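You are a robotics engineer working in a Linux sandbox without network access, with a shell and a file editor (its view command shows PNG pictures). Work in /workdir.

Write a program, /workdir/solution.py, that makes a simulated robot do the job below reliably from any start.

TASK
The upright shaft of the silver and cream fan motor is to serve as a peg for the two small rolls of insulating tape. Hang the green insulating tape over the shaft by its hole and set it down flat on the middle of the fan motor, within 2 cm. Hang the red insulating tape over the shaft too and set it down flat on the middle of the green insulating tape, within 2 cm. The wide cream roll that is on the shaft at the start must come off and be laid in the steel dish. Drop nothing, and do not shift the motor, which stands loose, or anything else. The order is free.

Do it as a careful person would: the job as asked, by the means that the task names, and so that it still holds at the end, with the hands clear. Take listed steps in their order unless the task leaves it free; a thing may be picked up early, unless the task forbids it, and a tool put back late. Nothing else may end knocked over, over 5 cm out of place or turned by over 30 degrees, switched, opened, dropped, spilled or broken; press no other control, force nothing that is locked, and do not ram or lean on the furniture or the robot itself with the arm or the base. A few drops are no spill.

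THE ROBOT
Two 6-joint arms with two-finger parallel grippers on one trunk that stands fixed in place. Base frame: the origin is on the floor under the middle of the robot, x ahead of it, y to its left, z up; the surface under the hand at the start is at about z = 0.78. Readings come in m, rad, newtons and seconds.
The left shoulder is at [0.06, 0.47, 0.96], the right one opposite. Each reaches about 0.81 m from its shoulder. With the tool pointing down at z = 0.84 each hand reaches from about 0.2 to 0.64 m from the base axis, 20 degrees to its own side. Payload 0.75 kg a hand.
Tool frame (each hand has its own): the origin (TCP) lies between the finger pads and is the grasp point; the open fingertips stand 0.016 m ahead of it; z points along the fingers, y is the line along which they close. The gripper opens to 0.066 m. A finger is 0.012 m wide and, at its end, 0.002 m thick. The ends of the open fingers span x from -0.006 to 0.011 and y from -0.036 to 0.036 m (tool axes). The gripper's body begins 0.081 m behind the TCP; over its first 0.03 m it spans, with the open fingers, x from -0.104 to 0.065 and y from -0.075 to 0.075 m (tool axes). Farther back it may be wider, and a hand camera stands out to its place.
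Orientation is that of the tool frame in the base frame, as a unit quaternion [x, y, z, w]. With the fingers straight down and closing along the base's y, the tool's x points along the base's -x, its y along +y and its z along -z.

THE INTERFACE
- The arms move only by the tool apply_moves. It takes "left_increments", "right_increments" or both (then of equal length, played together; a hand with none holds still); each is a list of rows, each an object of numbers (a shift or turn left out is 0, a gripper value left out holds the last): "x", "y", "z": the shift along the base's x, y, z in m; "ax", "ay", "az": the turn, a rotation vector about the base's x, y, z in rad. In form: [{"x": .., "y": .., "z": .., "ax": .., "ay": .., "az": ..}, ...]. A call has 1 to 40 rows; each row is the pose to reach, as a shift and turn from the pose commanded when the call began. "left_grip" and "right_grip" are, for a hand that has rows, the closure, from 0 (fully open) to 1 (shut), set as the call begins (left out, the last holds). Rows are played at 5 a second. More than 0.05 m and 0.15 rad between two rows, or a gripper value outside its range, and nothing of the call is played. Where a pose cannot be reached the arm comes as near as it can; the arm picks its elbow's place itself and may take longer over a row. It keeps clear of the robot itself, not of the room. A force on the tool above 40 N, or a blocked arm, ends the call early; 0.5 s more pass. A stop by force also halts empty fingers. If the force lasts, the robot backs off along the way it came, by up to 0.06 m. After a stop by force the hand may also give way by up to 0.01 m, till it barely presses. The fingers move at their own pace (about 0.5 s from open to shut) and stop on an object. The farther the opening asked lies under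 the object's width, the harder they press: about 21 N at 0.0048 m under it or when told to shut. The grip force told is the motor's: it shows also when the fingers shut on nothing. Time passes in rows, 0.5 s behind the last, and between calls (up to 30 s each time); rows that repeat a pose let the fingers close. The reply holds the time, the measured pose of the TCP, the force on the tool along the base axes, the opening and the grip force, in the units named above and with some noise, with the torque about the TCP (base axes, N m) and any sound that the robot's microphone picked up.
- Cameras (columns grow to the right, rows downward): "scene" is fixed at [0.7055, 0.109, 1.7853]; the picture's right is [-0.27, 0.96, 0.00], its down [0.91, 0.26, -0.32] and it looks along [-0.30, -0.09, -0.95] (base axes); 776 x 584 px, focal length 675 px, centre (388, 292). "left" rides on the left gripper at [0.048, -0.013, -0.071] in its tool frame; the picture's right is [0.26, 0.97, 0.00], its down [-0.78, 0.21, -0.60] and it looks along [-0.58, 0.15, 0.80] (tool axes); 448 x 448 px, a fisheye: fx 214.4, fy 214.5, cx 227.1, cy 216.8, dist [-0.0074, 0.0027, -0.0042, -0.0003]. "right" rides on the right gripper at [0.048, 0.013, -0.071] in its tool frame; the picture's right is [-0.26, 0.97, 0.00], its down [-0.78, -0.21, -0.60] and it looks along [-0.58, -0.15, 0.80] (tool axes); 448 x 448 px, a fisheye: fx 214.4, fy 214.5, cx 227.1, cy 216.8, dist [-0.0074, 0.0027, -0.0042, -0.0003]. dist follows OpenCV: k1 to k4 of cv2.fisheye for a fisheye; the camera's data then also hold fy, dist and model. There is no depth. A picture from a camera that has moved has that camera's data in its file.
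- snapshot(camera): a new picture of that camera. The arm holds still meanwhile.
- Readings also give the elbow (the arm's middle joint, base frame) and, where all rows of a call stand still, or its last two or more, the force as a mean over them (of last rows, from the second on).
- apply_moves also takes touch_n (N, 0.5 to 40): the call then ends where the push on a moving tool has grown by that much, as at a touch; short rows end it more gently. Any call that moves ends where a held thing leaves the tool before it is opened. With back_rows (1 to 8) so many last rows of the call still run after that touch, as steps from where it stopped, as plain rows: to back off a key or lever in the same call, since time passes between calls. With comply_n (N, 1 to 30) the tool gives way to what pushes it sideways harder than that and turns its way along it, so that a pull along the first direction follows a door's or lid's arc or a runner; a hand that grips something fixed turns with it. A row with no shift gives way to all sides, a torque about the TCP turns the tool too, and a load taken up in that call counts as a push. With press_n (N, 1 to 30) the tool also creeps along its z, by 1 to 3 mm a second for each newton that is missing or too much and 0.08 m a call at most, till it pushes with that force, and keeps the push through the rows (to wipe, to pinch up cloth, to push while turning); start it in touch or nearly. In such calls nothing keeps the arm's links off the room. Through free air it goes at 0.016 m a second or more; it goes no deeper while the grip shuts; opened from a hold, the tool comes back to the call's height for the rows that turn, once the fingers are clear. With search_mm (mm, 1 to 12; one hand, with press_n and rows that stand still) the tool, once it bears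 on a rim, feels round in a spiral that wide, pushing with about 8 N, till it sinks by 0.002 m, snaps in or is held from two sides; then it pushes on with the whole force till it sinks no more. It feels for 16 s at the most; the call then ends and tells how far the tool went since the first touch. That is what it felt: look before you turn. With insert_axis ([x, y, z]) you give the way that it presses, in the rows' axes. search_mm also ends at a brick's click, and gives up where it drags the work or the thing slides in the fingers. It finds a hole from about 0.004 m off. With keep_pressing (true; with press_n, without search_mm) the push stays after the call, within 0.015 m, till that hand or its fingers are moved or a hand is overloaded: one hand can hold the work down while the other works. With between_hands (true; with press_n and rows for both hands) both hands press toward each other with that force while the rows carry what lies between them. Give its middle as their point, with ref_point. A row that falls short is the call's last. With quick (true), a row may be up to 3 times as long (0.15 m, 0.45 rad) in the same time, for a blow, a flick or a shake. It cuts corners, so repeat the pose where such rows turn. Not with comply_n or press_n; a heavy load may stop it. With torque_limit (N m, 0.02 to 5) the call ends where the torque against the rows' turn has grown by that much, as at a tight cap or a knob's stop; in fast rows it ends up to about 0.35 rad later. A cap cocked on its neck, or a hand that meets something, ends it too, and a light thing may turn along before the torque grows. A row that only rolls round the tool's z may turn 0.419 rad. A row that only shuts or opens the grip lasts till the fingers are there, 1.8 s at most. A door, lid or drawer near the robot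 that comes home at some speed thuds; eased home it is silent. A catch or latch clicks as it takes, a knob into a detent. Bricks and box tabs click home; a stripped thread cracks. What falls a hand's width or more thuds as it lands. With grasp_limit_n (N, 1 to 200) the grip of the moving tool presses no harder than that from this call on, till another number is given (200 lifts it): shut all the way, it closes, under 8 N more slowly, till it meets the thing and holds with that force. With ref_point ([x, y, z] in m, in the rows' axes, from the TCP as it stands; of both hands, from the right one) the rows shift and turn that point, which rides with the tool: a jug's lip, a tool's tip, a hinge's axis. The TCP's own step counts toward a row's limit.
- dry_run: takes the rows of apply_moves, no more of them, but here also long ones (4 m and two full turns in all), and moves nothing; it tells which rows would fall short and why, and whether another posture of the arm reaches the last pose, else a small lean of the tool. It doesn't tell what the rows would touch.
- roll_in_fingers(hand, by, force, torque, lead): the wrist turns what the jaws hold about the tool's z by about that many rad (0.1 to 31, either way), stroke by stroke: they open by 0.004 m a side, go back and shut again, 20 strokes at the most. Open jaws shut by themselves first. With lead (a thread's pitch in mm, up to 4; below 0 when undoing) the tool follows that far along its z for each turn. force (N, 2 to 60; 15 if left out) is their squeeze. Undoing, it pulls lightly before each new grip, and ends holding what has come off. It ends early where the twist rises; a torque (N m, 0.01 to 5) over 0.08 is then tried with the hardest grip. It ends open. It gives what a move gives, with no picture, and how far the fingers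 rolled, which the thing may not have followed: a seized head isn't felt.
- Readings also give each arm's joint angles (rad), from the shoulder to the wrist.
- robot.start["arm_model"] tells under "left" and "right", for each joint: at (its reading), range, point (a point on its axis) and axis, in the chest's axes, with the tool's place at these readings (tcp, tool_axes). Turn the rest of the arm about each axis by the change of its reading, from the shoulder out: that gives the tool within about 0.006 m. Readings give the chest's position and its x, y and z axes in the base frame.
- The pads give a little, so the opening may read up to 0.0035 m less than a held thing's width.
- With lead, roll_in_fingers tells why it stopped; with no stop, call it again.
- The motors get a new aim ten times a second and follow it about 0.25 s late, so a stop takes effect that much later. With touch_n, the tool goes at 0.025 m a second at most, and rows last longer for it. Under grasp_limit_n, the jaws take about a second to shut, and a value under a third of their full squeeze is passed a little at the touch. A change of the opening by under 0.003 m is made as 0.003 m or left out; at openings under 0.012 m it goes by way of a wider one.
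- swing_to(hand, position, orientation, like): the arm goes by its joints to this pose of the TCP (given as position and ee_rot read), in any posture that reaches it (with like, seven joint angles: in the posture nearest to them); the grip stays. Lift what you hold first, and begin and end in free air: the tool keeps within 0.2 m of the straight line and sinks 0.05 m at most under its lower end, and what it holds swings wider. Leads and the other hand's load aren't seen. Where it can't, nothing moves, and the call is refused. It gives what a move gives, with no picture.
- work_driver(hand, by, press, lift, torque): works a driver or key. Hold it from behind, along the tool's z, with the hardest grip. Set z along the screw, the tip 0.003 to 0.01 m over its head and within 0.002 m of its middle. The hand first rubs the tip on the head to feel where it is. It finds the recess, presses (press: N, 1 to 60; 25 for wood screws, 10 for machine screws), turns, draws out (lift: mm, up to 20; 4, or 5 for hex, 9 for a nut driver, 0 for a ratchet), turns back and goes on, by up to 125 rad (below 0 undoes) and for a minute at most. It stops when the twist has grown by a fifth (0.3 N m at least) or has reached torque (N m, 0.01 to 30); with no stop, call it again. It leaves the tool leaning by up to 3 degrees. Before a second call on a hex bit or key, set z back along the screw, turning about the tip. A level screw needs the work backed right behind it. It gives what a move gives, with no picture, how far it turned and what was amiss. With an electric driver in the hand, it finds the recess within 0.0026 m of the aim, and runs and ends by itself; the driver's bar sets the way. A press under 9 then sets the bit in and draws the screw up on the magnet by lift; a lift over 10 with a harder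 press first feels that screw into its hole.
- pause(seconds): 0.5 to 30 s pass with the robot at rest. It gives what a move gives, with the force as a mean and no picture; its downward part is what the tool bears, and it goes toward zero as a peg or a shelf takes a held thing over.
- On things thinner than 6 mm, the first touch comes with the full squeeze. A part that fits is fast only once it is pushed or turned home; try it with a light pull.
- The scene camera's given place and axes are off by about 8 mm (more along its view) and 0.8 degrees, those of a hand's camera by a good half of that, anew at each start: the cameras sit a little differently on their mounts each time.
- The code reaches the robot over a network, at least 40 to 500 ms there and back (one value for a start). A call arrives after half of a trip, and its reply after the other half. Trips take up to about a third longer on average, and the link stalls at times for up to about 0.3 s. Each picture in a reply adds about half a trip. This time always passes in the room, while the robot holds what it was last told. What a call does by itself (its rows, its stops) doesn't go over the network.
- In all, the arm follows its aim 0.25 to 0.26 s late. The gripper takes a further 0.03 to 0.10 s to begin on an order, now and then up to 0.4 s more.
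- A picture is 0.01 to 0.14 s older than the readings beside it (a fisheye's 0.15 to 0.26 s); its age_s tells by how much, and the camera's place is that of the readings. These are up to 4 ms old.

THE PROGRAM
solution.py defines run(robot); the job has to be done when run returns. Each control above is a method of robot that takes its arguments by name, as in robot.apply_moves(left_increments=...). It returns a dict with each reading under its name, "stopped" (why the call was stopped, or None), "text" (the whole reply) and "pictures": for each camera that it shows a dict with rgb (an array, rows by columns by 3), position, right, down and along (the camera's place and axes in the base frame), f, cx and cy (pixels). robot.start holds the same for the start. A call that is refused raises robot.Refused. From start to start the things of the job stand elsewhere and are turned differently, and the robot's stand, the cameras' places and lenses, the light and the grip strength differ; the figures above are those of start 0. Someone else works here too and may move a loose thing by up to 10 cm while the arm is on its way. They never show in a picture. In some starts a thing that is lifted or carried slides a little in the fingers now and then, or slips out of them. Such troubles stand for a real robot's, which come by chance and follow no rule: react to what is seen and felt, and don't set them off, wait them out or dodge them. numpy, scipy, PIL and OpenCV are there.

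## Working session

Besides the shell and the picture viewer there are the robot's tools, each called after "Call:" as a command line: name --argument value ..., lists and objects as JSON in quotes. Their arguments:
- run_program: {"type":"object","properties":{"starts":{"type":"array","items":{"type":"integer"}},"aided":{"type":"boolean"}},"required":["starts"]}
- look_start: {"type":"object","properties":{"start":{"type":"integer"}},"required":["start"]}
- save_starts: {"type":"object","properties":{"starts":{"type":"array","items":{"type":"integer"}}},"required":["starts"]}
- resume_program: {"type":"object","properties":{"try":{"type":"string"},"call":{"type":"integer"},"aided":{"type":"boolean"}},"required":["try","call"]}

Start 0 reads:
t: 0.0
left_position: [0.33, 0.129, 1.0411]
left_ee_rot: [0.0, 1.0, 0.004, -0.004]
left_wrist_force: [-1.3, 1.3, -0.3]
left_moment: [-0.11, -0.06, -0.02]
left_finger_gap: 0.066
left_gripper_force: 0.1
left_joint angles: [0.901, 0.271, 0.0, 1.276, 0.002, 1.607, 0.899]
left_elbow: [0.1449, 0.3621, 1.2328]
right_position: [0.3326, -0.1226, 1.0408]
right_ee_rot: [-0.001, 1.0, -0.004, -0.003]
right_wrist_force: [0.0, 0.0, 0.4]
right_moment: [-0.01, 0.02, 0.0]
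right_finger_gap: 0.066
right_gripper_force: 0.1
right_joint angles: [0.906, 0.295, 0.0, 1.241, 0.0, 1.618, 0.904]
right_elbow: [0.1489, -0.3569, 1.2302]
chest position: [0.0001, -0.0, 0.9601]
chest axes: [[1.0, 0.0, 0.0], [0.0, 1.0, 0.0], [0.0, 0.0, 1.0]]
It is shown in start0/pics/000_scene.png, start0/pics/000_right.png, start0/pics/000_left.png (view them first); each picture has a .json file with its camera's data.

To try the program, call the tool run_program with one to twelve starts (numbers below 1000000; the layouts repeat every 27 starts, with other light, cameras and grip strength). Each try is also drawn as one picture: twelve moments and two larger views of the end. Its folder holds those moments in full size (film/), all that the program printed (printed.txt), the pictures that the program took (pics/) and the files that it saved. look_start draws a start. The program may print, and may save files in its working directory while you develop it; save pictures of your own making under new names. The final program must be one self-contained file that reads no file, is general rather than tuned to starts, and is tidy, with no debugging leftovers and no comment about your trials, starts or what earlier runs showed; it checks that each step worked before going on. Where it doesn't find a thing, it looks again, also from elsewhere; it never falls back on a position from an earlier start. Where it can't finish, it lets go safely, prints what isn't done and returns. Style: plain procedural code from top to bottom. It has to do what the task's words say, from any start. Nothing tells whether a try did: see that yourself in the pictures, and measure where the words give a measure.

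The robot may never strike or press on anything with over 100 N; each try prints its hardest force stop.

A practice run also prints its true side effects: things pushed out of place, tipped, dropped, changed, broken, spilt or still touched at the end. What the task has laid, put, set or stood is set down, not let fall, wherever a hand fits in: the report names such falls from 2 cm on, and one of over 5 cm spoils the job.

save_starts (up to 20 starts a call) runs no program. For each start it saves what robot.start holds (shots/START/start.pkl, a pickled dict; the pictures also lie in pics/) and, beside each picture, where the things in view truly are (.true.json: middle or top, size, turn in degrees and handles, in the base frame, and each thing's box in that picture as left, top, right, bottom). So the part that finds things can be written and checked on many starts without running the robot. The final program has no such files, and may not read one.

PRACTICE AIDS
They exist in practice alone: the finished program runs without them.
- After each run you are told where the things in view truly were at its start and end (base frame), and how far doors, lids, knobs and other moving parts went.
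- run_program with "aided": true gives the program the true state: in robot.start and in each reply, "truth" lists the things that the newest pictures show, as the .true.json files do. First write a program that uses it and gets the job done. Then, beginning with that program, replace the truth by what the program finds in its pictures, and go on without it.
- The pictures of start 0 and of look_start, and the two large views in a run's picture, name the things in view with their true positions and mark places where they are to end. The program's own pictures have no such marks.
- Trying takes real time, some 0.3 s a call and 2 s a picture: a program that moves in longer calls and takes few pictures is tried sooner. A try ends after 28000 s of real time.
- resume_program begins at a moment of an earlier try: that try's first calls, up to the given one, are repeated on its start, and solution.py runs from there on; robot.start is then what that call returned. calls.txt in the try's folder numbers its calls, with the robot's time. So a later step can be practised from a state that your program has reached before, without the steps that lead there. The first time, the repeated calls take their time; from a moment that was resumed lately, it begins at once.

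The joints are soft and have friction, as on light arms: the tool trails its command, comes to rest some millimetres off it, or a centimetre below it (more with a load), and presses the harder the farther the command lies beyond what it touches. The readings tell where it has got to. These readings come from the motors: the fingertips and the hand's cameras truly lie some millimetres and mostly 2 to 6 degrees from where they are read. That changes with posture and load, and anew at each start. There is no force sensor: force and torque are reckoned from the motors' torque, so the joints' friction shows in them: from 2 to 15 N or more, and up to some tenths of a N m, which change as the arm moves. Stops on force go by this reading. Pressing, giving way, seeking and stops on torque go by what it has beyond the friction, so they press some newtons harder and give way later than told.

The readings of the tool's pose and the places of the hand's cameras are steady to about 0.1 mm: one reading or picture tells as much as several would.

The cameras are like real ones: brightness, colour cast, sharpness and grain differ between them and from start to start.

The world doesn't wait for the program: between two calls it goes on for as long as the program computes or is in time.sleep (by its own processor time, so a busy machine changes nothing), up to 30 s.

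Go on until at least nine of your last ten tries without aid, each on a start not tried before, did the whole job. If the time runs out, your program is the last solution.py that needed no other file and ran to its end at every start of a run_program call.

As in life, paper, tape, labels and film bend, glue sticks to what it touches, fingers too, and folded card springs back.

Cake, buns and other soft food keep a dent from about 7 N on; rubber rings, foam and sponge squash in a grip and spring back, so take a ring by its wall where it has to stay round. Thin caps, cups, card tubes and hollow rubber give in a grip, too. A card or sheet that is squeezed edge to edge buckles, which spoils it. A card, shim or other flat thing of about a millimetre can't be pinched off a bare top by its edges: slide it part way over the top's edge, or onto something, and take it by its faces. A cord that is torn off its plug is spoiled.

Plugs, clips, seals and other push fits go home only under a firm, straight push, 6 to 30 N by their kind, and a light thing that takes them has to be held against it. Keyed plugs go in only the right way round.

```bash
cd /workdir; ls -laR . | head -50; cat start0/pics/*.json; nproc; python3 -c "import cv2, scipy, numpy; print(cv2.__version__, scipy.__version__, numpy.__version__)"; pip list 2>/dev/null
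```

```text
.:
total 16
drwxr-xr-x  4 agent agent 4096 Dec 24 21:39 .
drwxr-xr-x 22 root  root  4096 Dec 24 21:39 ..
drwxr-xr-x  2 agent agent 4096 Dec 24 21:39 pics
drwxr-xr-x  3 agent agent 4096 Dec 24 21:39 start0

./pics:
total 8
drwxr-xr-x 2 agent agent 4096 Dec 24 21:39 .
drwxr-xr-x 4 agent agent 4096 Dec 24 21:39 ..

./start0:
total 12
drwxr-xr-x 3 agent agent 4096 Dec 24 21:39 .
drwxr-xr-x 4 agent agent 4096 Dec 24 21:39 ..
drwxr-xr-x 2 agent agent 4096 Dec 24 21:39 pics

./start0/pics:
total 1248
drwxr-xr-x 2 agent agent   4096 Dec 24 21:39 .
drwxr-xr-x 3 agent agent   4096 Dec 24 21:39 ..
-rw-r--r-- 1 agent agent    276 Jan  1  1970 000_left.json
-rw-r--r-- 1 agent agent 287656 Jan  1  1970 000_left.png
-rw-r--r-- 1 agent agent    277 Jan  1  1970 000_right.json
-rw-r--r-- 1 agent agent 261965 Jan  1  1970 000_right.png
-rw-r--r-- 1 agent agent    196 Jan  1  1970 000_scene.json
-rw-r--r-- 1 agent agent 700953 Jan  1  1970 000_scene.png
{"position": [0.2817, 0.1153, 1.1127], "right": [-0.2566, 0.9665, 0.0091], "down": [0.7792, 0.2013, 0.5937], "along": [0.5719, 0.1594, -0.8047], "f": 214.4, "cx": 227.1, "cy": 216.8, "fy": 214.5, "dist": [-0.0074, 0.0027, -0.0042, -0.0003], "model": "fisheye", "age_s": 0.221}{"position": [0.2854, -0.1085, 1.1118], "right": [0.2533, 0.9673, -0.0101], "down": [0.7794, -0.198, 0.5944], "along": [0.5729, -0.1584, -0.8041], "f": 214.4, "cx": 227.1, "cy": 216.8, "fy": 214.5, "dist": [-0.0074, 0.0027, -0.0042, -0.0003], "model": "fisheye", "age_s": 0.21}{"position": [0.7055, 0.109, 1.7853], "right": [-0.2723, 0.9622, 0.0], "down": [0.913, 0.2584, -0.3156], "along": [-0.3037, -0.0859, -0.9489], "f": 675.1, "cx": 388.0, "cy": 292.0, "age_s": 0.105}2
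4.12.0 1.16.1 2.3.5
```

View /workdir/start0/pics/000_scene.png

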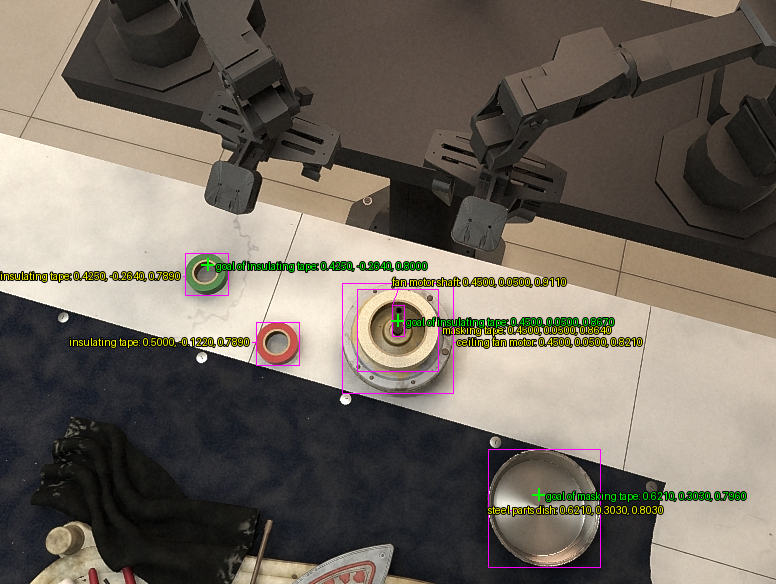

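View /workdir/start0/pics/000_left.png

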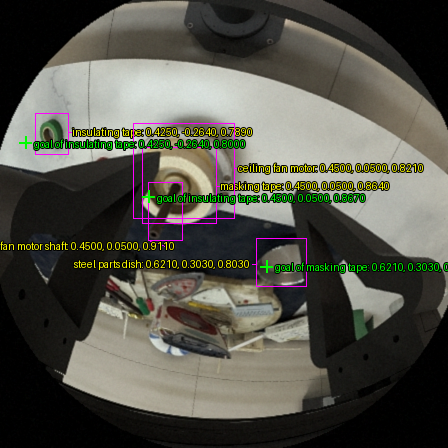

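View /workdir/start0/pics/000_right.png

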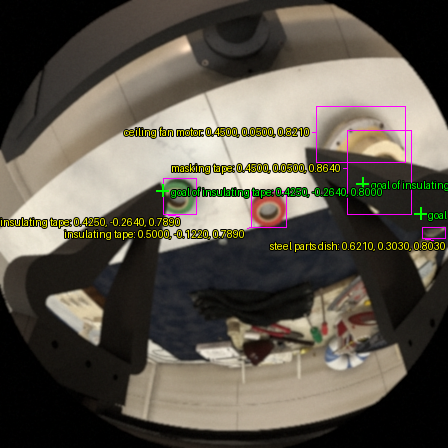

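Call:
save_starts --starts '[0,1,2,3,4,5,6,7,8,9,10,11,12,13,14,15,16,17,18,19]'

```text
shots/0: start.pkl, pics/000_scene.true.json, pics/000_right.true.json, pics/000_left.true.json
shots/1: start.pkl, pics/000_scene.true.json, pics/000_right.true.json, pics/000_left.true.json
shots/2: start.pkl, pics/000_scene.true.json, pics/000_right.true.json, pics/000_left.true.json
shots/3: start.pkl, pics/000_scene.true.json, pics/000_right.true.json, pics/000_left.true.json
shots/4: start.pkl, pics/000_scene.true.json, pics/000_right.true.json, pics/000_left.true.json
shots/5: start.pkl, pics/000_scene.true.json, pics/000_right.true.json, pics/000_left.true.json
shots/6: start.pkl, pics/000_scene.true.json, pics/000_right.true.json, pics/000_left.true.json
shots/7: start.pkl, pics/000_scene.true.json, pics/000_right.true.json, pics/000_left.true.json
shots/8: start.pkl, pics/000_scene.true.json, pics/000_right.true.json, pics/000_left.true.json
shots/9: start.pkl, pics/000_scene.true.json, pics/000_right.true.json, pics/000_left.true.json
shots/10: start.pkl, pics/000_scene.true.json, pics/000_right.true.json, pics/000_left.true.json
shots/11: start.pkl, pics/000_scene.true.json, pics/000_right.true.json, pics/000_left.true.json
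shots/12: start.pkl, pics/000_scene.true.json, pics/000_right.true.json, pics/000_left.true.json
shots/13: start.pkl, pics/000_scene.true.json, pics/000_right.true.json, pics/000_left.true.json
shots/14: start.pkl, pics/000_scene.true.json, pics/000_right.true.json, pics/000_left.true.json
shots/15: start.pkl, pics/000_scene.true.json, pics/000_right.true.json, pics/000_left.true.json
shots/16: start.pkl, pics/000_scene.true.json, pics/000_right.true.json, pics/000_left.true.json
shots/17: start.pkl, pics/000_scene.true.json, pics/000_right.true.json, pics/000_left.true.json
shots/18: start.pkl, pics/000_scene.true.json, pics/000_right.true.json, pics/000_left.true.json
shots/19: start.pkl, pics/000_scene.true.json, pics/000_right.true.json, pics/000_left.true.json
```

```bash
cd /workdir; ls shots/0 shots/0/pics; cat shots/0/pics/000_scene.true.json; echo; python3 -c "
import pickle
s=pickle.load(open('shots/0/start.pkl','rb'))
for k,v in s.items():
    if k=='pictures':
        for c,p in v.items():
            print(c,{a:(b if a!='rgb' else b.shape) for a,b in p.items()})
    else: print(k,repr(v))
"
```

```text
shots/0:
pics
start.pkl

shots/0/pics:
000_left.json
000_left.png
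000_left.true.json
000_right.json
000_right.png
000_right.true.json
000_scene.json
000_scene.png
000_scene.true.json
{"time_s": 0.0, "things": [{"name": "masking tape", "centre": [0.45, 0.05, 0.864], "size": [0.112, 0.112, 0.025], "yaw": -90.0, "tilt": 0, "foot_top_z": [0.852, 0.877], "box": [357, 289, 438, 371]}, {"name": "screw dish", "top": [0.621, 0.303, 0.796], "size": [0.094, 0.094], "yaw": 114.0}, {"name": "insulating tape", "centre": [0.425, -0.264, 0.789], "size": [0.062, 0.062, 0.019], "yaw": -132.0, "tilt": 0, "foot_top_z": [0.78, 0.799], "box": [185, 253, 228, 295]}, {"name": "ceiling fan motor", "centre": [0.45, 0.05, 0.821], "size": [0.16, 0.16, 0.083], "yaw": -90.0, "tilt": 0, "foot_top_z": [0.78, 0.863], "box": [342, 283, 453, 393]}, {"name": "insulating tape", "centre": [0.5, -0.122, 0.789], "size": [0.062, 0.062, 0.019], "yaw": -178.0, "tilt": 0, "foot_top_z": [0.78, 0.799], "box": [256, 322, 299, 365]}, {"name": "fan motor shaft", "centre": [0.45, 0.05, 0.911], "handles": [[0.45, 0.05, 0.93]], "moves": "turns", "axis": [0.0, 0.0, 1.0], "pivot": [0.45, 0.05, 0.88], "now": -0.0, "shut_open": [0.0, 360.0], "box": [392, 305, 404, 336]}, {"name": "steel parts dish", "centre": [0.621, 0.303, 0.803], "size": [0.15, 0.146, 0.042], "yaw": 114.0, "tilt": 0, "foot_top_z": [0.782, 0.824], "box": [488, 449, 600, 567]}]}
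stopped None
text 't: 0.0\nleft_position: [0.33, 0.129, 1.0411]\nleft_ee_rot: [0.0, 1.0, 0.004, -0.004]\nleft_wrist_force: [-1.3, 1.3, -0.3]\nleft_moment: [-0.11, -0.06, -0.02]\nleft_finger_gap: 0.066\nleft_gripper_force: 0.1\nleft_joint angles: [0.901, 0.271, 0.0, 1.276, 0.002, 1.607, 0.899]\nleft_elbow: [0.1449, 0.3621, 1.2328]\nright_position: [0.3326, -0.1226, 1.0408]\nright_ee_rot: [-0.001, 1.0, -0.004, -0.003]\nright_wrist_force: [0.0, 0.0, 0.4]\nright_moment: [-0.01, 0.02, 0.0]\nright_finger_gap: 0.066\nright_gripper_force: 0.1\nright_joint angles: [0.906, 0.295, 0.0, 1.241, 0.0, 1.618, 0.904]\nright_elbow: [0.1489, -0.3569, 1.2302]\nchest position: [0.0001, -0.0, 0.9601]\nchest axes: [[1.0, 0.0, 0.0], [0.0, 1.0, 0.0], [0.0, 0.0, 1.0]]'
t 0.0
left_position [0.33, 0.129, 1.0411]
left_ee_rot [0.0, 1.0, 0.004, -0.004]
left_wrist_force [-1.3, 1.3, -0.3]
left_moment [-0.11, -0.06, -0.02]
left_finger_gap 0.066
left_gripper_force 0.1
left_joint angles [0.901, 0.271, 0.0, 1.276, 0.002, 1.607, 0.899]
left_elbow [0.1449, 0.3621, 1.2328]
right_position [0.3326, -0.1226, 1.0408]
right_ee_rot [-0.001, 1.0, -0.004, -0.003]
right_wrist_force [0.0, 0.0, 0.4]
right_moment [-0.01, 0.02, 0.0]
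right_finger_gap 0.066
right_gripper_force 0.1
right_joint angles [0.906, 0.295, 0.0, 1.241, 0.0, 1.618, 0.904]
right_elbow [0.1489, -0.3569, 1.2302]
chest position [0.0001, -0.0, 0.9601]
chest axes [[1.0, 0.0, 0.0], [0.0, 1.0, 0.0], [0.0, 0.0, 1.0]]
scene {'position': array([0.7055, 0.109 , 1.7853]), 'right': array([-0.2723,  0.9622,  0.    ]), 'down': array([ 0.913 ,  0.2584, -0.3156]), 'along': array([-0.3037, -0.0859, -0.9489]), 'f': 675.1, 'cx': 388.0, 'cy': 292.0, 'age_s': 0.105, 'rgb': (584, 776, 3)}
right {'position': array([ 0.2854, -0.1085,  1.1118]), 'right': array([ 0.2533,  0.9673, -0.0101]), 'down': array([ 0.7794, -0.198 ,  0.5944]), 'along': array([ 0.5729, -0.1584, -0.8041]), 'f': 214.4, 'cx': 227.1, 'cy': 216.8, 'fy': 214.5, 'dist': array([-0.0074,  0.0027, -0.0042, -0.0003]), 'model': 'fisheye', 'age_s': 0.21, 'rgb': (448, 448, 3)}
left {'position': array([0.2817, 0.1153, 1.1127]), 'right': array([-0.2566,  0.9665,  0.0091]), 'down': array([0.7792, 0.2013, 0.5937]), 'along': array([ 0.5719,  0.1594, -0.8047]), 'f': 214.4, 'cx': 227.1, 'cy': 216.8, 'fy': 214.5, 'dist': array([-0.0074,  0.0027, -0.0042, -0.0003]), 'model': 'fisheye', 'age_s': 0.221, 'rgb': (448, 448, 3)}
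arm_model {'left': {'at': [0.90076, 0.27, 0.0, 1.27584, 0.00105, 1.60692, 0.89954], 'range': [[-3.05433, 3.05433], [-1.81514, 1.22173], [0.0, 0.0], [0.03491, 3.10669], [-3.05433, 3.05433], [-1.8326, 2.19911], [-3.05433, 3.05433]], 'point': [[0.06, 0.47, -0.048], [0.06, 0.47, 0.0], [0.06, 0.47, 0.0], [0.1454, 0.3623, 0.2732], [0.2695, 0.2056, 0.2782], [0.3316, 0.1272, 0.2807], [0.3308, 0.1281, 0.176]], 'axis': [[0.0, 0.0, -1.0], [0.7838, 0.621, 0.0], [0.0, 0.0, 0.0], [0.7838, 0.621, 0.0], [-0.6209, 0.7835, -0.0249], [0.7838, 0.621, -0.001], [0.0078, -0.0082, 0.9999]], 'slides': [False, False, False, False, False, False, False], 'tcp': [0.3301, 0.1289, 0.081], 'tool_axes': [[-1.0, 0.0004, 0.007], [0.0005, 1.0, 0.0082], [-0.007, 0.0082, -0.9999]]}, 'right': {'at': [0.906, 0.29461, 0.0, 1.24006, 0.0, 1.61809, 0.90321], 'range': [[-3.05433, 3.05433], [-1.81514, 1.22173], [0.0, 0.0], [0.03491, 3.10669], [-3.05433, 3.05433], [-1.8326, 2.19911], [-3.05433, 3.05433]], 'point': [[0.06, -0.47, -0.0481], [0.06, -0.47, 0.0], [0.06, -0.47, 0.0], [0.1489, -0.3566, 0.2698], [0.2722, -0.1993, 0.277], [0.3338, -0.1206, 0.2806], [0.3331, -0.1215, 0.1759]], 'axis': [[0.0, 0.0, 1.0], [-0.7871, 0.6168, 0.0], [0.0, 0.0, 0.0], [-0.7871, 0.6168, 0.0], [0.6164, 0.7866, 0.036], [-0.7871, 0.6168, 0.0], [-0.007, -0.0089, -0.9999]], 'slides': [False, False, False, False, False, False, False], 'tcp': [0.3325, -0.1224, 0.0809], 'tool_axes': [[-1.0, -0.002, 0.0062], [-0.002, 1.0, -0.0089], [-0.0062, -0.0089, -0.9999]]}}
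```

```bash
cd /workdir; python3 -c "
import json,pickle
import numpy as np
for i in range(20):
    t=json.load(open(f'shots/{i}/pics/000_scene.true.json'))
    s=pickle.load(open(f'shots/{i}/start.pkl','rb'))
    p=s['pictures']['scene']
    print(i, 'cam',p['position'],p['along'],p['f'],p['rgb'].shape, s['left_position'], s['right_position'], s['chest position'], s['arm_model']['left']['point'][1])
    for o in t['things']:
        print('    ',o['name'],o.get('centre',o.get('top')),o.get('size'),o.get('foot_top_z'),o.get('yaw'), o.get('handles',''))
"
python3 -c "
import cv2,numpy as np
ims=[cv2.imread(f'/workdir/shots/{i}/pics/000_scene.png') for i in range(20)]
print([i.shape for i in ims])
ims=[cv2.resize(i,(776,584)) for i in ims]
for k in range(5):
    a=ims[4*k:4*k+4]
    cv2.imwrite(f'/tmp/m{k}.png',np.vstack([np.hstack(a[:2]),np.hstack(a[2:])]))
"
```

```text
0 cam [0.7055 0.109  1.7853] [-0.3037 -0.0859 -0.9489] 675.1 (584, 776, 3) [0.33, 0.129, 1.0411] [0.3326, -0.1226, 1.0408] [0.0001, -0.0, 0.9601] [0.06, 0.47, 0.0]
     masking tape [0.45, 0.05, 0.864] [0.112, 0.112, 0.025] [0.852, 0.877] -90.0 
     screw dish [0.621, 0.303, 0.796] [0.094, 0.094] None 114.0 
     insulating tape [0.425, -0.264, 0.789] [0.062, 0.062, 0.019] [0.78, 0.799] -132.0 
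     ceiling fan motor [0.45, 0.05, 0.821] [0.16, 0.16, 0.083] [0.78, 0.863] -90.0 
     insulating tape [0.5, -0.122, 0.789] [0.062, 0.062, 0.019] [0.78, 0.799] -178.0 
     fan motor shaft [0.45, 0.05, 0.911] None None None [[0.45, 0.05, 0.93]]
     steel parts dish [0.621, 0.303, 0.803] [0.15, 0.146, 0.042] [0.782, 0.824] 114.0 
1 cam [0.1703 0.0956 1.8062] [ 0.2055 -0.0248 -0.9783] 736.0 (584, 776, 3) [0.3122, 0.168, 1.1063] [0.336, -0.1089, 1.0405] [0.0001, -0.0, 0.9602] [0.06, 0.47, 0.0]
     masking tape [0.45, 0.05, 0.864] [0.112, 0.112, 0.025] [0.852, 0.877] -90.0 
     screw dish [0.594, 0.331, 0.796] [0.094, 0.094] None -174.0 
     insulating tape [0.309, -0.15, 0.789] [0.062, 0.062, 0.019] [0.78, 0.799] 72.0 
     ceiling fan motor [0.45, 0.05, 0.821] [0.16, 0.16, 0.083] [0.78, 0.863] -90.0 
     insulating tape [0.504, -0.106, 0.789] [0.062, 0.062, 0.019] [0.78, 0.799] -89.0 
     fan motor shaft [0.45, 0.05, 0.911] None None None [[0.45, 0.05, 0.93]]
2 cam [0.461  0.058  1.8076] [-0.1411  0.014  -0.9899] 731.5 (584, 776, 3) [0.3322, 0.1231, 1.0405] [0.3161, -0.1602, 1.0728] [0.0001, -0.0001, 0.96] [0.06, 0.47, 0.0]
     masking tape [0.45, 0.05, 0.864] [0.112, 0.112, 0.025] [0.852, 0.877] -90.0 
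     screw dish [0.595, 0.276, 0.796] [0.094, 0.094] None 79.0 
     insulating tape [0.312, -0.182, 0.789] [0.062, 0.062, 0.019] [0.78, 0.799] -92.0 
     ceiling fan motor [0.45, 0.05, 0.821] [0.16, 0.16, 0.083] [0.78, 0.863] -90.0 
     insulating tape [0.498, -0.158, 0.789] [0.062, 0.062, 0.019] [0.78, 0.799] -103.0 
     fan motor shaft [0.45, 0.05, 0.911] None None None [[0.45, 0.05, 0.93]]
     steel parts dish [0.595, 0.276, 0.803] [0.15, 0.146, 0.042] [0.782, 0.824] 79.0 
3 cam [ 0.3199 -0.1986  1.795 ] [ 0.0438  0.305  -0.9514] 581.5 (584, 776, 3) [0.2684, 0.1106, 1.0979] [0.2667, -0.1137, 1.0645] [-0.0001, -0.0001, 0.9601] [0.06, 0.47, 0.0]
     masking tape [0.45, 0.05, 0.864] [0.112, 0.112, 0.025] [0.852, 0.877] -90.0 
     screw dish [0.628, 0.331, 0.796] [0.094, 0.094] None 112.0 
     insulating tape [0.368, -0.218, 0.789] [0.062, 0.062, 0.019] [0.78, 0.799] 92.0 
     ceiling fan motor [0.45, 0.05, 0.821] [0.16, 0.16, 0.083] [0.78, 0.863] -90.0 
     insulating tape [0.471, -0.124, 0.789] [0.062, 0.062, 0.019] [0.78, 0.799] -46.0 
     fan motor shaft [0.45, 0.05, 0.911] None None None [[0.45, 0.05, 0.93]]
4 cam [0.6726 0.0639 1.7787] [-0.3567 -0.0095 -0.9342] 718.8 (584, 776, 3) [0.2617, 0.1253, 1.1046] [0.316, -0.16, 1.0411] [-0.0, 0.0001, 0.9599] [0.06, 0.47, 0.0]
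     masking tape [0.4, 0.05, 0.864] [0.112, 0.112, 0.025] [0.852, 0.877] -90.0 
     screw dish [0.554, 0.325, 0.796] [0.094, 0.094] None -140.0 
     insulating tape [0.365, -0.246, 0.789] [0.062, 0.062, 0.019] [0.78, 0.799] 31.0 
     ceiling fan motor [0.4, 0.05, 0.821] [0.16, 0.16, 0.083] [0.78, 0.863] -90.0 
     insulating tape [0.453, -0.088, 0.789] [0.062, 0.062, 0.019] [0.78, 0.799] -163.0 
     fan motor shaft [0.4, 0.05, 0.911] None None None [[0.4, 0.05, 0.93]]
5 cam [ 0.219  -0.1288  2.1588] [ 0.1669  0.1433 -0.9755] 712.9 (584, 776, 3) [0.2701, 0.1061, 1.0893] [0.3403, -0.0978, 1.0401] [-0.0001, 0.0002, 0.9601] [0.06, 0.47, 0.0]
     masking tape [0.5, 0.05, 0.864] [0.112, 0.112, 0.025] [0.852, 0.877] -90.0 
     screw dish [0.639, 0.34, 0.796] [0.094, 0.094] None -88.0 
     insulating tape [0.426, -0.237, 0.789] [0.062, 0.062, 0.019] [0.78, 0.799] -163.0 
     ceiling fan motor [0.5, 0.05, 0.821] [0.16, 0.16, 0.083] [0.78, 0.863] -90.0 
     insulating tape [0.543, -0.088, 0.789] [0.062, 0.062, 0.019] [0.78, 0.799] -118.0 
     fan motor shaft [0.5, 0.05, 0.911] None None None [[0.5, 0.05, 0.93]]
6 cam [0.6624 0.1654 1.7851] [-0.3226  0.0042 -0.9465] 683.1 (584, 776, 3) [0.3556, 0.2201, 1.0638] [0.2862, -0.0441, 1.0397] [0.0001, -0.0, 0.9601] [0.06, 0.47, 0.0]
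     masking tape [0.45, 0.1, 0.864] [0.112, 0.112, 0.025] [0.852, 0.877] -90.0 
     screw dish [0.602, 0.376, 0.796] [0.094, 0.094] None 39.0 
     insulating tape [0.328, -0.064, 0.789] [0.062, 0.062, 0.019] [0.78, 0.799] -95.0 
     ceiling fan motor [0.45, 0.1, 0.821] [0.16, 0.16, 0.083] [0.78, 0.863] -90.0 
     insulating tape [0.495, -0.043, 0.789] [0.062, 0.062, 0.019] [0.78, 0.799] 71.0 
     fan motor shaft [0.45, 0.1, 0.911] None None None [[0.45, 0.1, 0.93]]
     steel parts dish [0.602, 0.376, 0.803] [0.15, 0.146, 0.042] [0.782, 0.824] 39.0 
7 cam [0.5371 0.1658 1.854 ] [-0.175  -0.0093 -0.9845] 680.0 (584, 776, 3) [0.3502, 0.2289, 1.0752] [0.3368, -0.1103, 1.0399] [-0.0, -0.0001, 0.9601] [0.06, 0.47, 0.0]
     masking tape [0.45, 0.1, 0.864] [0.112, 0.112, 0.025] [0.852, 0.877] -90.0 
     screw dish [0.632, 0.413, 0.796] [0.094, 0.094] None -27.0 
     insulating tape [0.347, -0.116, 0.789] [0.062, 0.062, 0.019] [0.78, 0.799] -131.0 
     ceiling fan motor [0.45, 0.1, 0.821] [0.16, 0.16, 0.083] [0.78, 0.863] -90.0 
     insulating tape [0.497, -0.082, 0.789] [0.062, 0.062, 0.019] [0.78, 0.799] 52.0 
     fan motor shaft [0.45, 0.1, 0.911] None None None [[0.45, 0.1, 0.93]]
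     steel parts dish [0.632, 0.413, 0.803] [0.15, 0.146, 0.042] [0.782, 0.824] -27.0 
8 cam [0.5836 0.1248 1.7472] [-0.2593 -0.0842 -0.9621] 625.9 (584, 776, 3) [0.3121, 0.168, 1.1094] [0.3387, -0.1025, 1.0405] [-0.0, 0.0, 0.9597] [0.06, 0.47, 0.0]
     masking tape [0.45, 0.05, 0.864] [0.112, 0.112, 0.025] [0.852, 0.877] -90.0 
     screw dish [0.593, 0.239, 0.796] [0.094, 0.094] None -76.0 
     insulating tape [0.375, -0.136, 0.789] [0.062, 0.062, 0.019] [0.78, 0.799] -57.0 
     ceiling fan motor [0.45, 0.05, 0.821] [0.16, 0.16, 0.083] [0.78, 0.863] -90.0 
     insulating tape [0.485, -0.079, 0.789] [0.062, 0.062, 0.019] [0.78, 0.799] 86.0 
     fan motor shaft [0.45, 0.05, 0.911] None None None [[0.45, 0.05, 0.93]]
     steel parts dish [0.593, 0.239, 0.803] [0.15, 0.146, 0.042] [0.782, 0.824] -76.0 
9 cam [ 0.5283 -0.0597  1.8099] [-0.145   0.1202 -0.9821] 649.4 (584, 776, 3) [0.3192, 0.1539, 1.0405] [0.3416, -0.0924, 1.0392] [0.0, -0.0, 0.9601] [0.06, 0.47, 0.0]
     masking tape [0.45, 0.05, 0.864] [0.112, 0.112, 0.025] [0.852, 0.877] -90.0 
     screw dish [0.628, 0.303, 0.796] [0.094, 0.094] None -62.0 
     insulating tape [0.341, -0.175, 0.789] [0.062, 0.062, 0.019] [0.78, 0.799] -83.0 
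     ceiling fan motor [0.45, 0.05, 0.821] [0.16, 0.16, 0.083] [0.78, 0.863] -90.0 
     insulating tape [0.505, -0.095, 0.789] [0.062, 0.062, 0.019] [0.78, 0.799] -14.0 
     fan motor shaft [0.45, 0.05, 0.911] None None None [[0.45, 0.05, 0.93]]
     steel parts dish [0.628, 0.303, 0.803] [0.15, 0.146, 0.042] [0.782, 0.824] -62.0 
10 cam [ 0.3925 -0.1161  1.8147] [-0.0362  0.1658 -0.9855] 524.4 (584, 776, 3) [0.3378, 0.108, 1.0398] [0.3074, -0.1758, 1.0746] [0.0, 0.0001, 0.9599] [0.06, 0.47, 0.0]
     masking tape [0.45, 0.0, 0.864] [0.112, 0.112, 0.025] [0.852, 0.877] -90.0 
     screw dish [0.605, 0.223, 0.796] [0.094, 0.094] None 50.0 
     insulating tape [0.384, -0.31, 0.789] [0.062, 0.062, 0.019] [0.78, 0.799] 87.0 
     ceiling fan motor [0.45, 0.0, 0.821] [0.16, 0.16, 0.083] [0.78, 0.863] -90.0 
     insulating tape [0.486, -0.134, 0.789] [0.062, 0.062, 0.019] [0.78, 0.799] -7.0 
     fan motor shaft [0.45, 0.0, 0.911] None None None [[0.45, 0.0, 0.93]]
     steel parts dish [0.605, 0.223, 0.803] [0.15, 0.146, 0.042] [0.782, 0.824] 50.0 
11 cam [0.4633 0.1299 1.8208] [-0.0867 -0.0376 -0.9955] 543.8 (584, 776, 3) [0.3028, 0.1844, 1.0893] [0.2826, -0.0661, 1.098] [0.0001, 0.0001, 0.9601] [0.06, 0.47, 0.0]
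     masking tape [0.45, 0.05, 0.864] [0.112, 0.112, 0.025] [0.852, 0.877] -90.0 
     screw dish [0.618, 0.354, 0.796] [0.094, 0.094] None 74.0 
     insulating tape [0.375, -0.148, 0.789] [0.062, 0.062, 0.019] [0.78, 0.799] 170.0 
     ceiling fan motor [0.45, 0.05, 0.821] [0.16, 0.16, 0.083] [0.78, 0.863] -90.0 
     insulating tape [0.489, -0.091, 0.789] [0.062, 0.062, 0.019] [0.78, 0.799] -13.0 
     fan motor shaft [0.45, 0.05, 0.911] None None None [[0.45, 0.05, 0.93]]
12 cam [0.3716 0.3424 1.8178] [-0.0194 -0.3031 -0.9528] 620.0 (584, 776, 3) [0.2747, 0.0954, 1.0659] [0.3227, -0.1462, 1.0418] [0.0, -0.0, 0.9601] [0.06, 0.47, 0.0]
     masking tape [0.4, 0.05, 0.864] [0.112, 0.112, 0.025] [0.852, 0.877] -90.0 
     screw dish [0.602, 0.337, 0.796] [0.094, 0.094] None -2.0 
     insulating tape [0.265, -0.228, 0.789] [0.062, 0.062, 0.019] [0.78, 0.799] -112.0 
     ceiling fan motor [0.4, 0.05, 0.821] [0.16, 0.16, 0.083] [0.78, 0.863] -90.0 
     insulating tape [0.422, -0.159, 0.789] [0.062, 0.062, 0.019] [0.78, 0.799] 60.0 
     fan motor shaft [0.4, 0.05, 0.911] None None None [[0.4, 0.05, 0.93]]
13 cam [0.6062 0.2581 1.7769] [-0.267  -0.2418 -0.9329] 562.4 (584, 776, 3) [0.3238, 0.1434, 1.0409] [0.332, -0.123, 1.0405] [0.0001, -0.0, 0.9599] [0.06, 0.47, 0.0]
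     masking tape [0.45, 0.1, 0.864] [0.112, 0.112, 0.025] [0.852, 0.877] -90.0 
     screw dish [0.611, 0.284, 0.796] [0.094, 0.094] None 128.0 
     insulating tape [0.326, -0.185, 0.789] [0.062, 0.062, 0.019] [0.78, 0.799] -139.0 
     ceiling fan motor [0.45, 0.1, 0.821] [0.16, 0.16, 0.083] [0.78, 0.863] -90.0 
     insulating tape [0.503, -0.067, 0.789] [0.062, 0.062, 0.019] [0.78, 0.799] 161.0 
     fan motor shaft [0.45, 0.1, 0.911] None None None [[0.45, 0.1, 0.93]]
     steel parts dish [0.611, 0.284, 0.803] [0.15, 0.146, 0.042] [0.782, 0.824] 128.0 
14 cam [ 0.4712 -0.0289  1.8291] [-0.1557  0.0657 -0.9856] 699.2 (584, 776, 3) [0.3424, 0.0918, 1.0396] [0.3168, -0.1573, 1.0415] [0.0, -0.0001, 0.9599] [0.06, 0.47, 0.0]
     masking tape [0.4, 0.0, 0.864] [0.112, 0.112, 0.025] [0.852, 0.877] -90.0 
     screw dish [0.565, 0.276, 0.796] [0.094, 0.094] None 93.0 
     insulating tape [0.328, -0.287, 0.789] [0.062, 0.062, 0.019] [0.78, 0.799] -176.0 
     ceiling fan motor [0.4, 0.0, 0.821] [0.16, 0.16, 0.083] [0.78, 0.863] -90.0 
     insulating tape [0.445, -0.18, 0.789] [0.062, 0.062, 0.019] [0.78, 0.799] 30.0 
     fan motor shaft [0.4, 0.0, 0.911] None None None [[0.4, 0.0, 0.93]]
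     steel parts dish [0.565, 0.276, 0.803] [0.15, 0.146, 0.042] [0.782, 0.824] 93.0 
15 cam [ 0.4213 -0.153   1.7781] [-0.0422  0.2042 -0.978 ] 780.5 (584, 776, 3) [0.3354, 0.1145, 1.041] [0.3338, -0.1176, 1.0406] [-0.0001, 0.0, 0.9599] [0.06, 0.47, 0.0]
     masking tape [0.5, 0.05, 0.864] [0.112, 0.112, 0.025] [0.852, 0.877] -90.0 
     screw dish [0.636, 0.229, 0.796] [0.094, 0.094] None 89.0 
     insulating tape [0.382, -0.186, 0.789] [0.062, 0.062, 0.019] [0.78, 0.799] 65.0 
     ceiling fan motor [0.5, 0.05, 0.821] [0.16, 0.16, 0.083] [0.78, 0.863] -90.0 
     insulating tape [0.556, -0.123, 0.789] [0.062, 0.062, 0.019] [0.78, 0.799] 83.0 
     fan motor shaft [0.5, 0.05, 0.911] None None None [[0.5, 0.05, 0.93]]
     steel parts dish [0.636, 0.229, 0.803] [0.15, 0.146, 0.042] [0.782, 0.824] 89.0 
16 cam [0.3111 0.1805 1.8016] [ 0.1506 -0.1832 -0.9715] 662.5 (584, 776, 3) [0.3208, 0.151, 1.0409] [0.3154, -0.1614, 1.0416] [0.0001, 0.0001, 0.9601] [0.06, 0.47, 0.0]
     masking tape [0.5, 0.05, 0.864] [0.112, 0.112, 0.025] [0.852, 0.877] -90.0 
     screw dish [0.652, 0.285, 0.796] [0.094, 0.094] None -139.0 
     insulating tape [0.373, -0.159, 0.789] [0.062, 0.062, 0.019] [0.78, 0.799] 117.0 
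     ceiling fan motor [0.5, 0.05, 0.821] [0.16, 0.16, 0.083] [0.78, 0.863] -90.0 
     insulating tape [0.547, -0.127, 0.789] [0.062, 0.062, 0.019] [0.78, 0.799] -136.0 
     fan motor shaft [0.5, 0.05, 0.911] None None None [[0.5, 0.05, 0.93]]
     steel parts dish [0.652, 0.285, 0.803] [0.15, 0.146, 0.042] [0.782, 0.824] -139.0 
17 cam [0.6786 0.2521 1.7466] [-0.3115 -0.1986 -0.9292] 574.6 (584, 776, 3) [0.3311, 0.1258, 1.0406] [0.326, -0.1384, 1.0406] [0.0, 0.0001, 0.96] [0.06, 0.47, 0.0]
     masking tape [0.45, 0.0, 0.864] [0.112, 0.112, 0.025] [0.852, 0.877] -90.0 
     screw dish [0.623, 0.325, 0.796] [0.094, 0.094] None 68.0 
     insulating tape [0.388, -0.159, 0.789] [0.062, 0.062, 0.019] [0.78, 0.799] 171.0 
     ceiling fan motor [0.45, 0.0, 0.821] [0.16, 0.16, 0.083] [0.78, 0.863] -90.0 
     insulating tape [0.496, -0.14, 0.789] [0.062, 0.062, 0.019] [0.78, 0.799] -153.0 
     fan motor shaft [0.45, 0.0, 0.911] None None None [[0.45, 0.0, 0.93]]
     steel parts dish [0.623, 0.325, 0.803] [0.15, 0.146, 0.042] [0.782, 0.824] 68.0 
18 cam [0.6423 0.2691 1.7681] [-0.2889 -0.2039 -0.9354] 582.3 (584, 776, 3) [0.3145, 0.1632, 1.0913] [0.3273, -0.1351, 1.0411] [0.0001, -0.0002, 0.96] [0.06, 0.47, 0.0]
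     masking tape [0.45, 0.1, 0.864] [0.112, 0.112, 0.025] [0.852, 0.877] -90.0 
     screw dish [0.606, 0.334, 0.796] [0.094, 0.094] None -46.0 
     insulating tape [0.385, -0.147, 0.789] [0.062, 0.062, 0.019] [0.78, 0.799] 60.0 
     ceiling fan motor [0.45, 0.1, 0.821] [0.16, 0.16, 0.083] [0.78, 0.863] -90.0 
     insulating tape [0.491, -0.079, 0.789] [0.062, 0.062, 0.019] [0.78, 0.799] -162.0 
     fan motor shaft [0.45, 0.1, 0.911] None None None [[0.45, 0.1, 0.93]]
     steel parts dish [0.606, 0.334, 0.803] [0.15, 0.146, 0.042] [0.782, 0.824] -46.0 
19 cam [ 0.6366 -0.0064  1.7762] [-0.2754  0.0441 -0.9603] 731.5 (584, 776, 3) [0.3434, 0.0892, 1.0399] [0.3198, -0.1524, 1.0414] [0.0001, -0.0001, 0.96] [0.06, 0.47, 0.0]
     masking tape [0.45, 0.0, 0.864] [0.112, 0.112, 0.025] [0.852, 0.877] -90.0 
     screw dish [0.641, 0.232, 0.796] [0.094, 0.094] None -171.0 
     insulating tape [0.395, -0.232, 0.789] [0.062, 0.062, 0.019] [0.78, 0.799] 62.0 
     ceiling fan motor [0.45, 0.0, 0.821] [0.16, 0.16, 0.083] [0.78, 0.863] -90.0 
     insulating tape [0.489, -0.147, 0.789] [0.062, 0.062, 0.019] [0.78, 0.799] -72.0 
     fan motor shaft [0.45, 0.0, 0.911] None None None [[0.45, 0.0, 0.93]]
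     steel parts dish [0.641, 0.232, 0.803] [0.15, 0.146, 0.042] [0.782, 0.824] -171.0 
[(584, 776, 3), (584, 776, 3), (584, 776, 3), (584, 776, 3), (584, 776, 3), (584, 776, 3), (584, 776, 3), (584, 776, 3), (584, 776, 3), (584, 776, 3), (584, 776, 3), (584, 776, 3), (584, 776, 3), (584, 776, 3), (584, 776, 3), (584, 776, 3), (584, 776, 3), (584, 776, 3), (584, 776, 3), (584, 776, 3)]
```

Call:
save_starts --starts '[20,21,22,23,24,25,26]'

```text
shots/20: start.pkl, pics/000_scene.true.json, pics/000_right.true.json, pics/000_left.true.json
shots/21: start.pkl, pics/000_scene.true.json, pics/000_right.true.json, pics/000_left.true.json
shots/22: start.pkl, pics/000_scene.true.json, pics/000_right.true.json, pics/000_left.true.json
shots/23: start.pkl, pics/000_scene.true.json, pics/000_right.true.json, pics/000_left.true.json
shots/24: start.pkl, pics/000_scene.true.json, pics/000_right.true.json, pics/000_left.true.json
shots/25: start.pkl, pics/000_scene.true.json, pics/000_right.true.json, pics/000_left.true.json
shots/26: start.pkl, pics/000_scene.true.json, pics/000_right.true.json, pics/000_left.true.json
```

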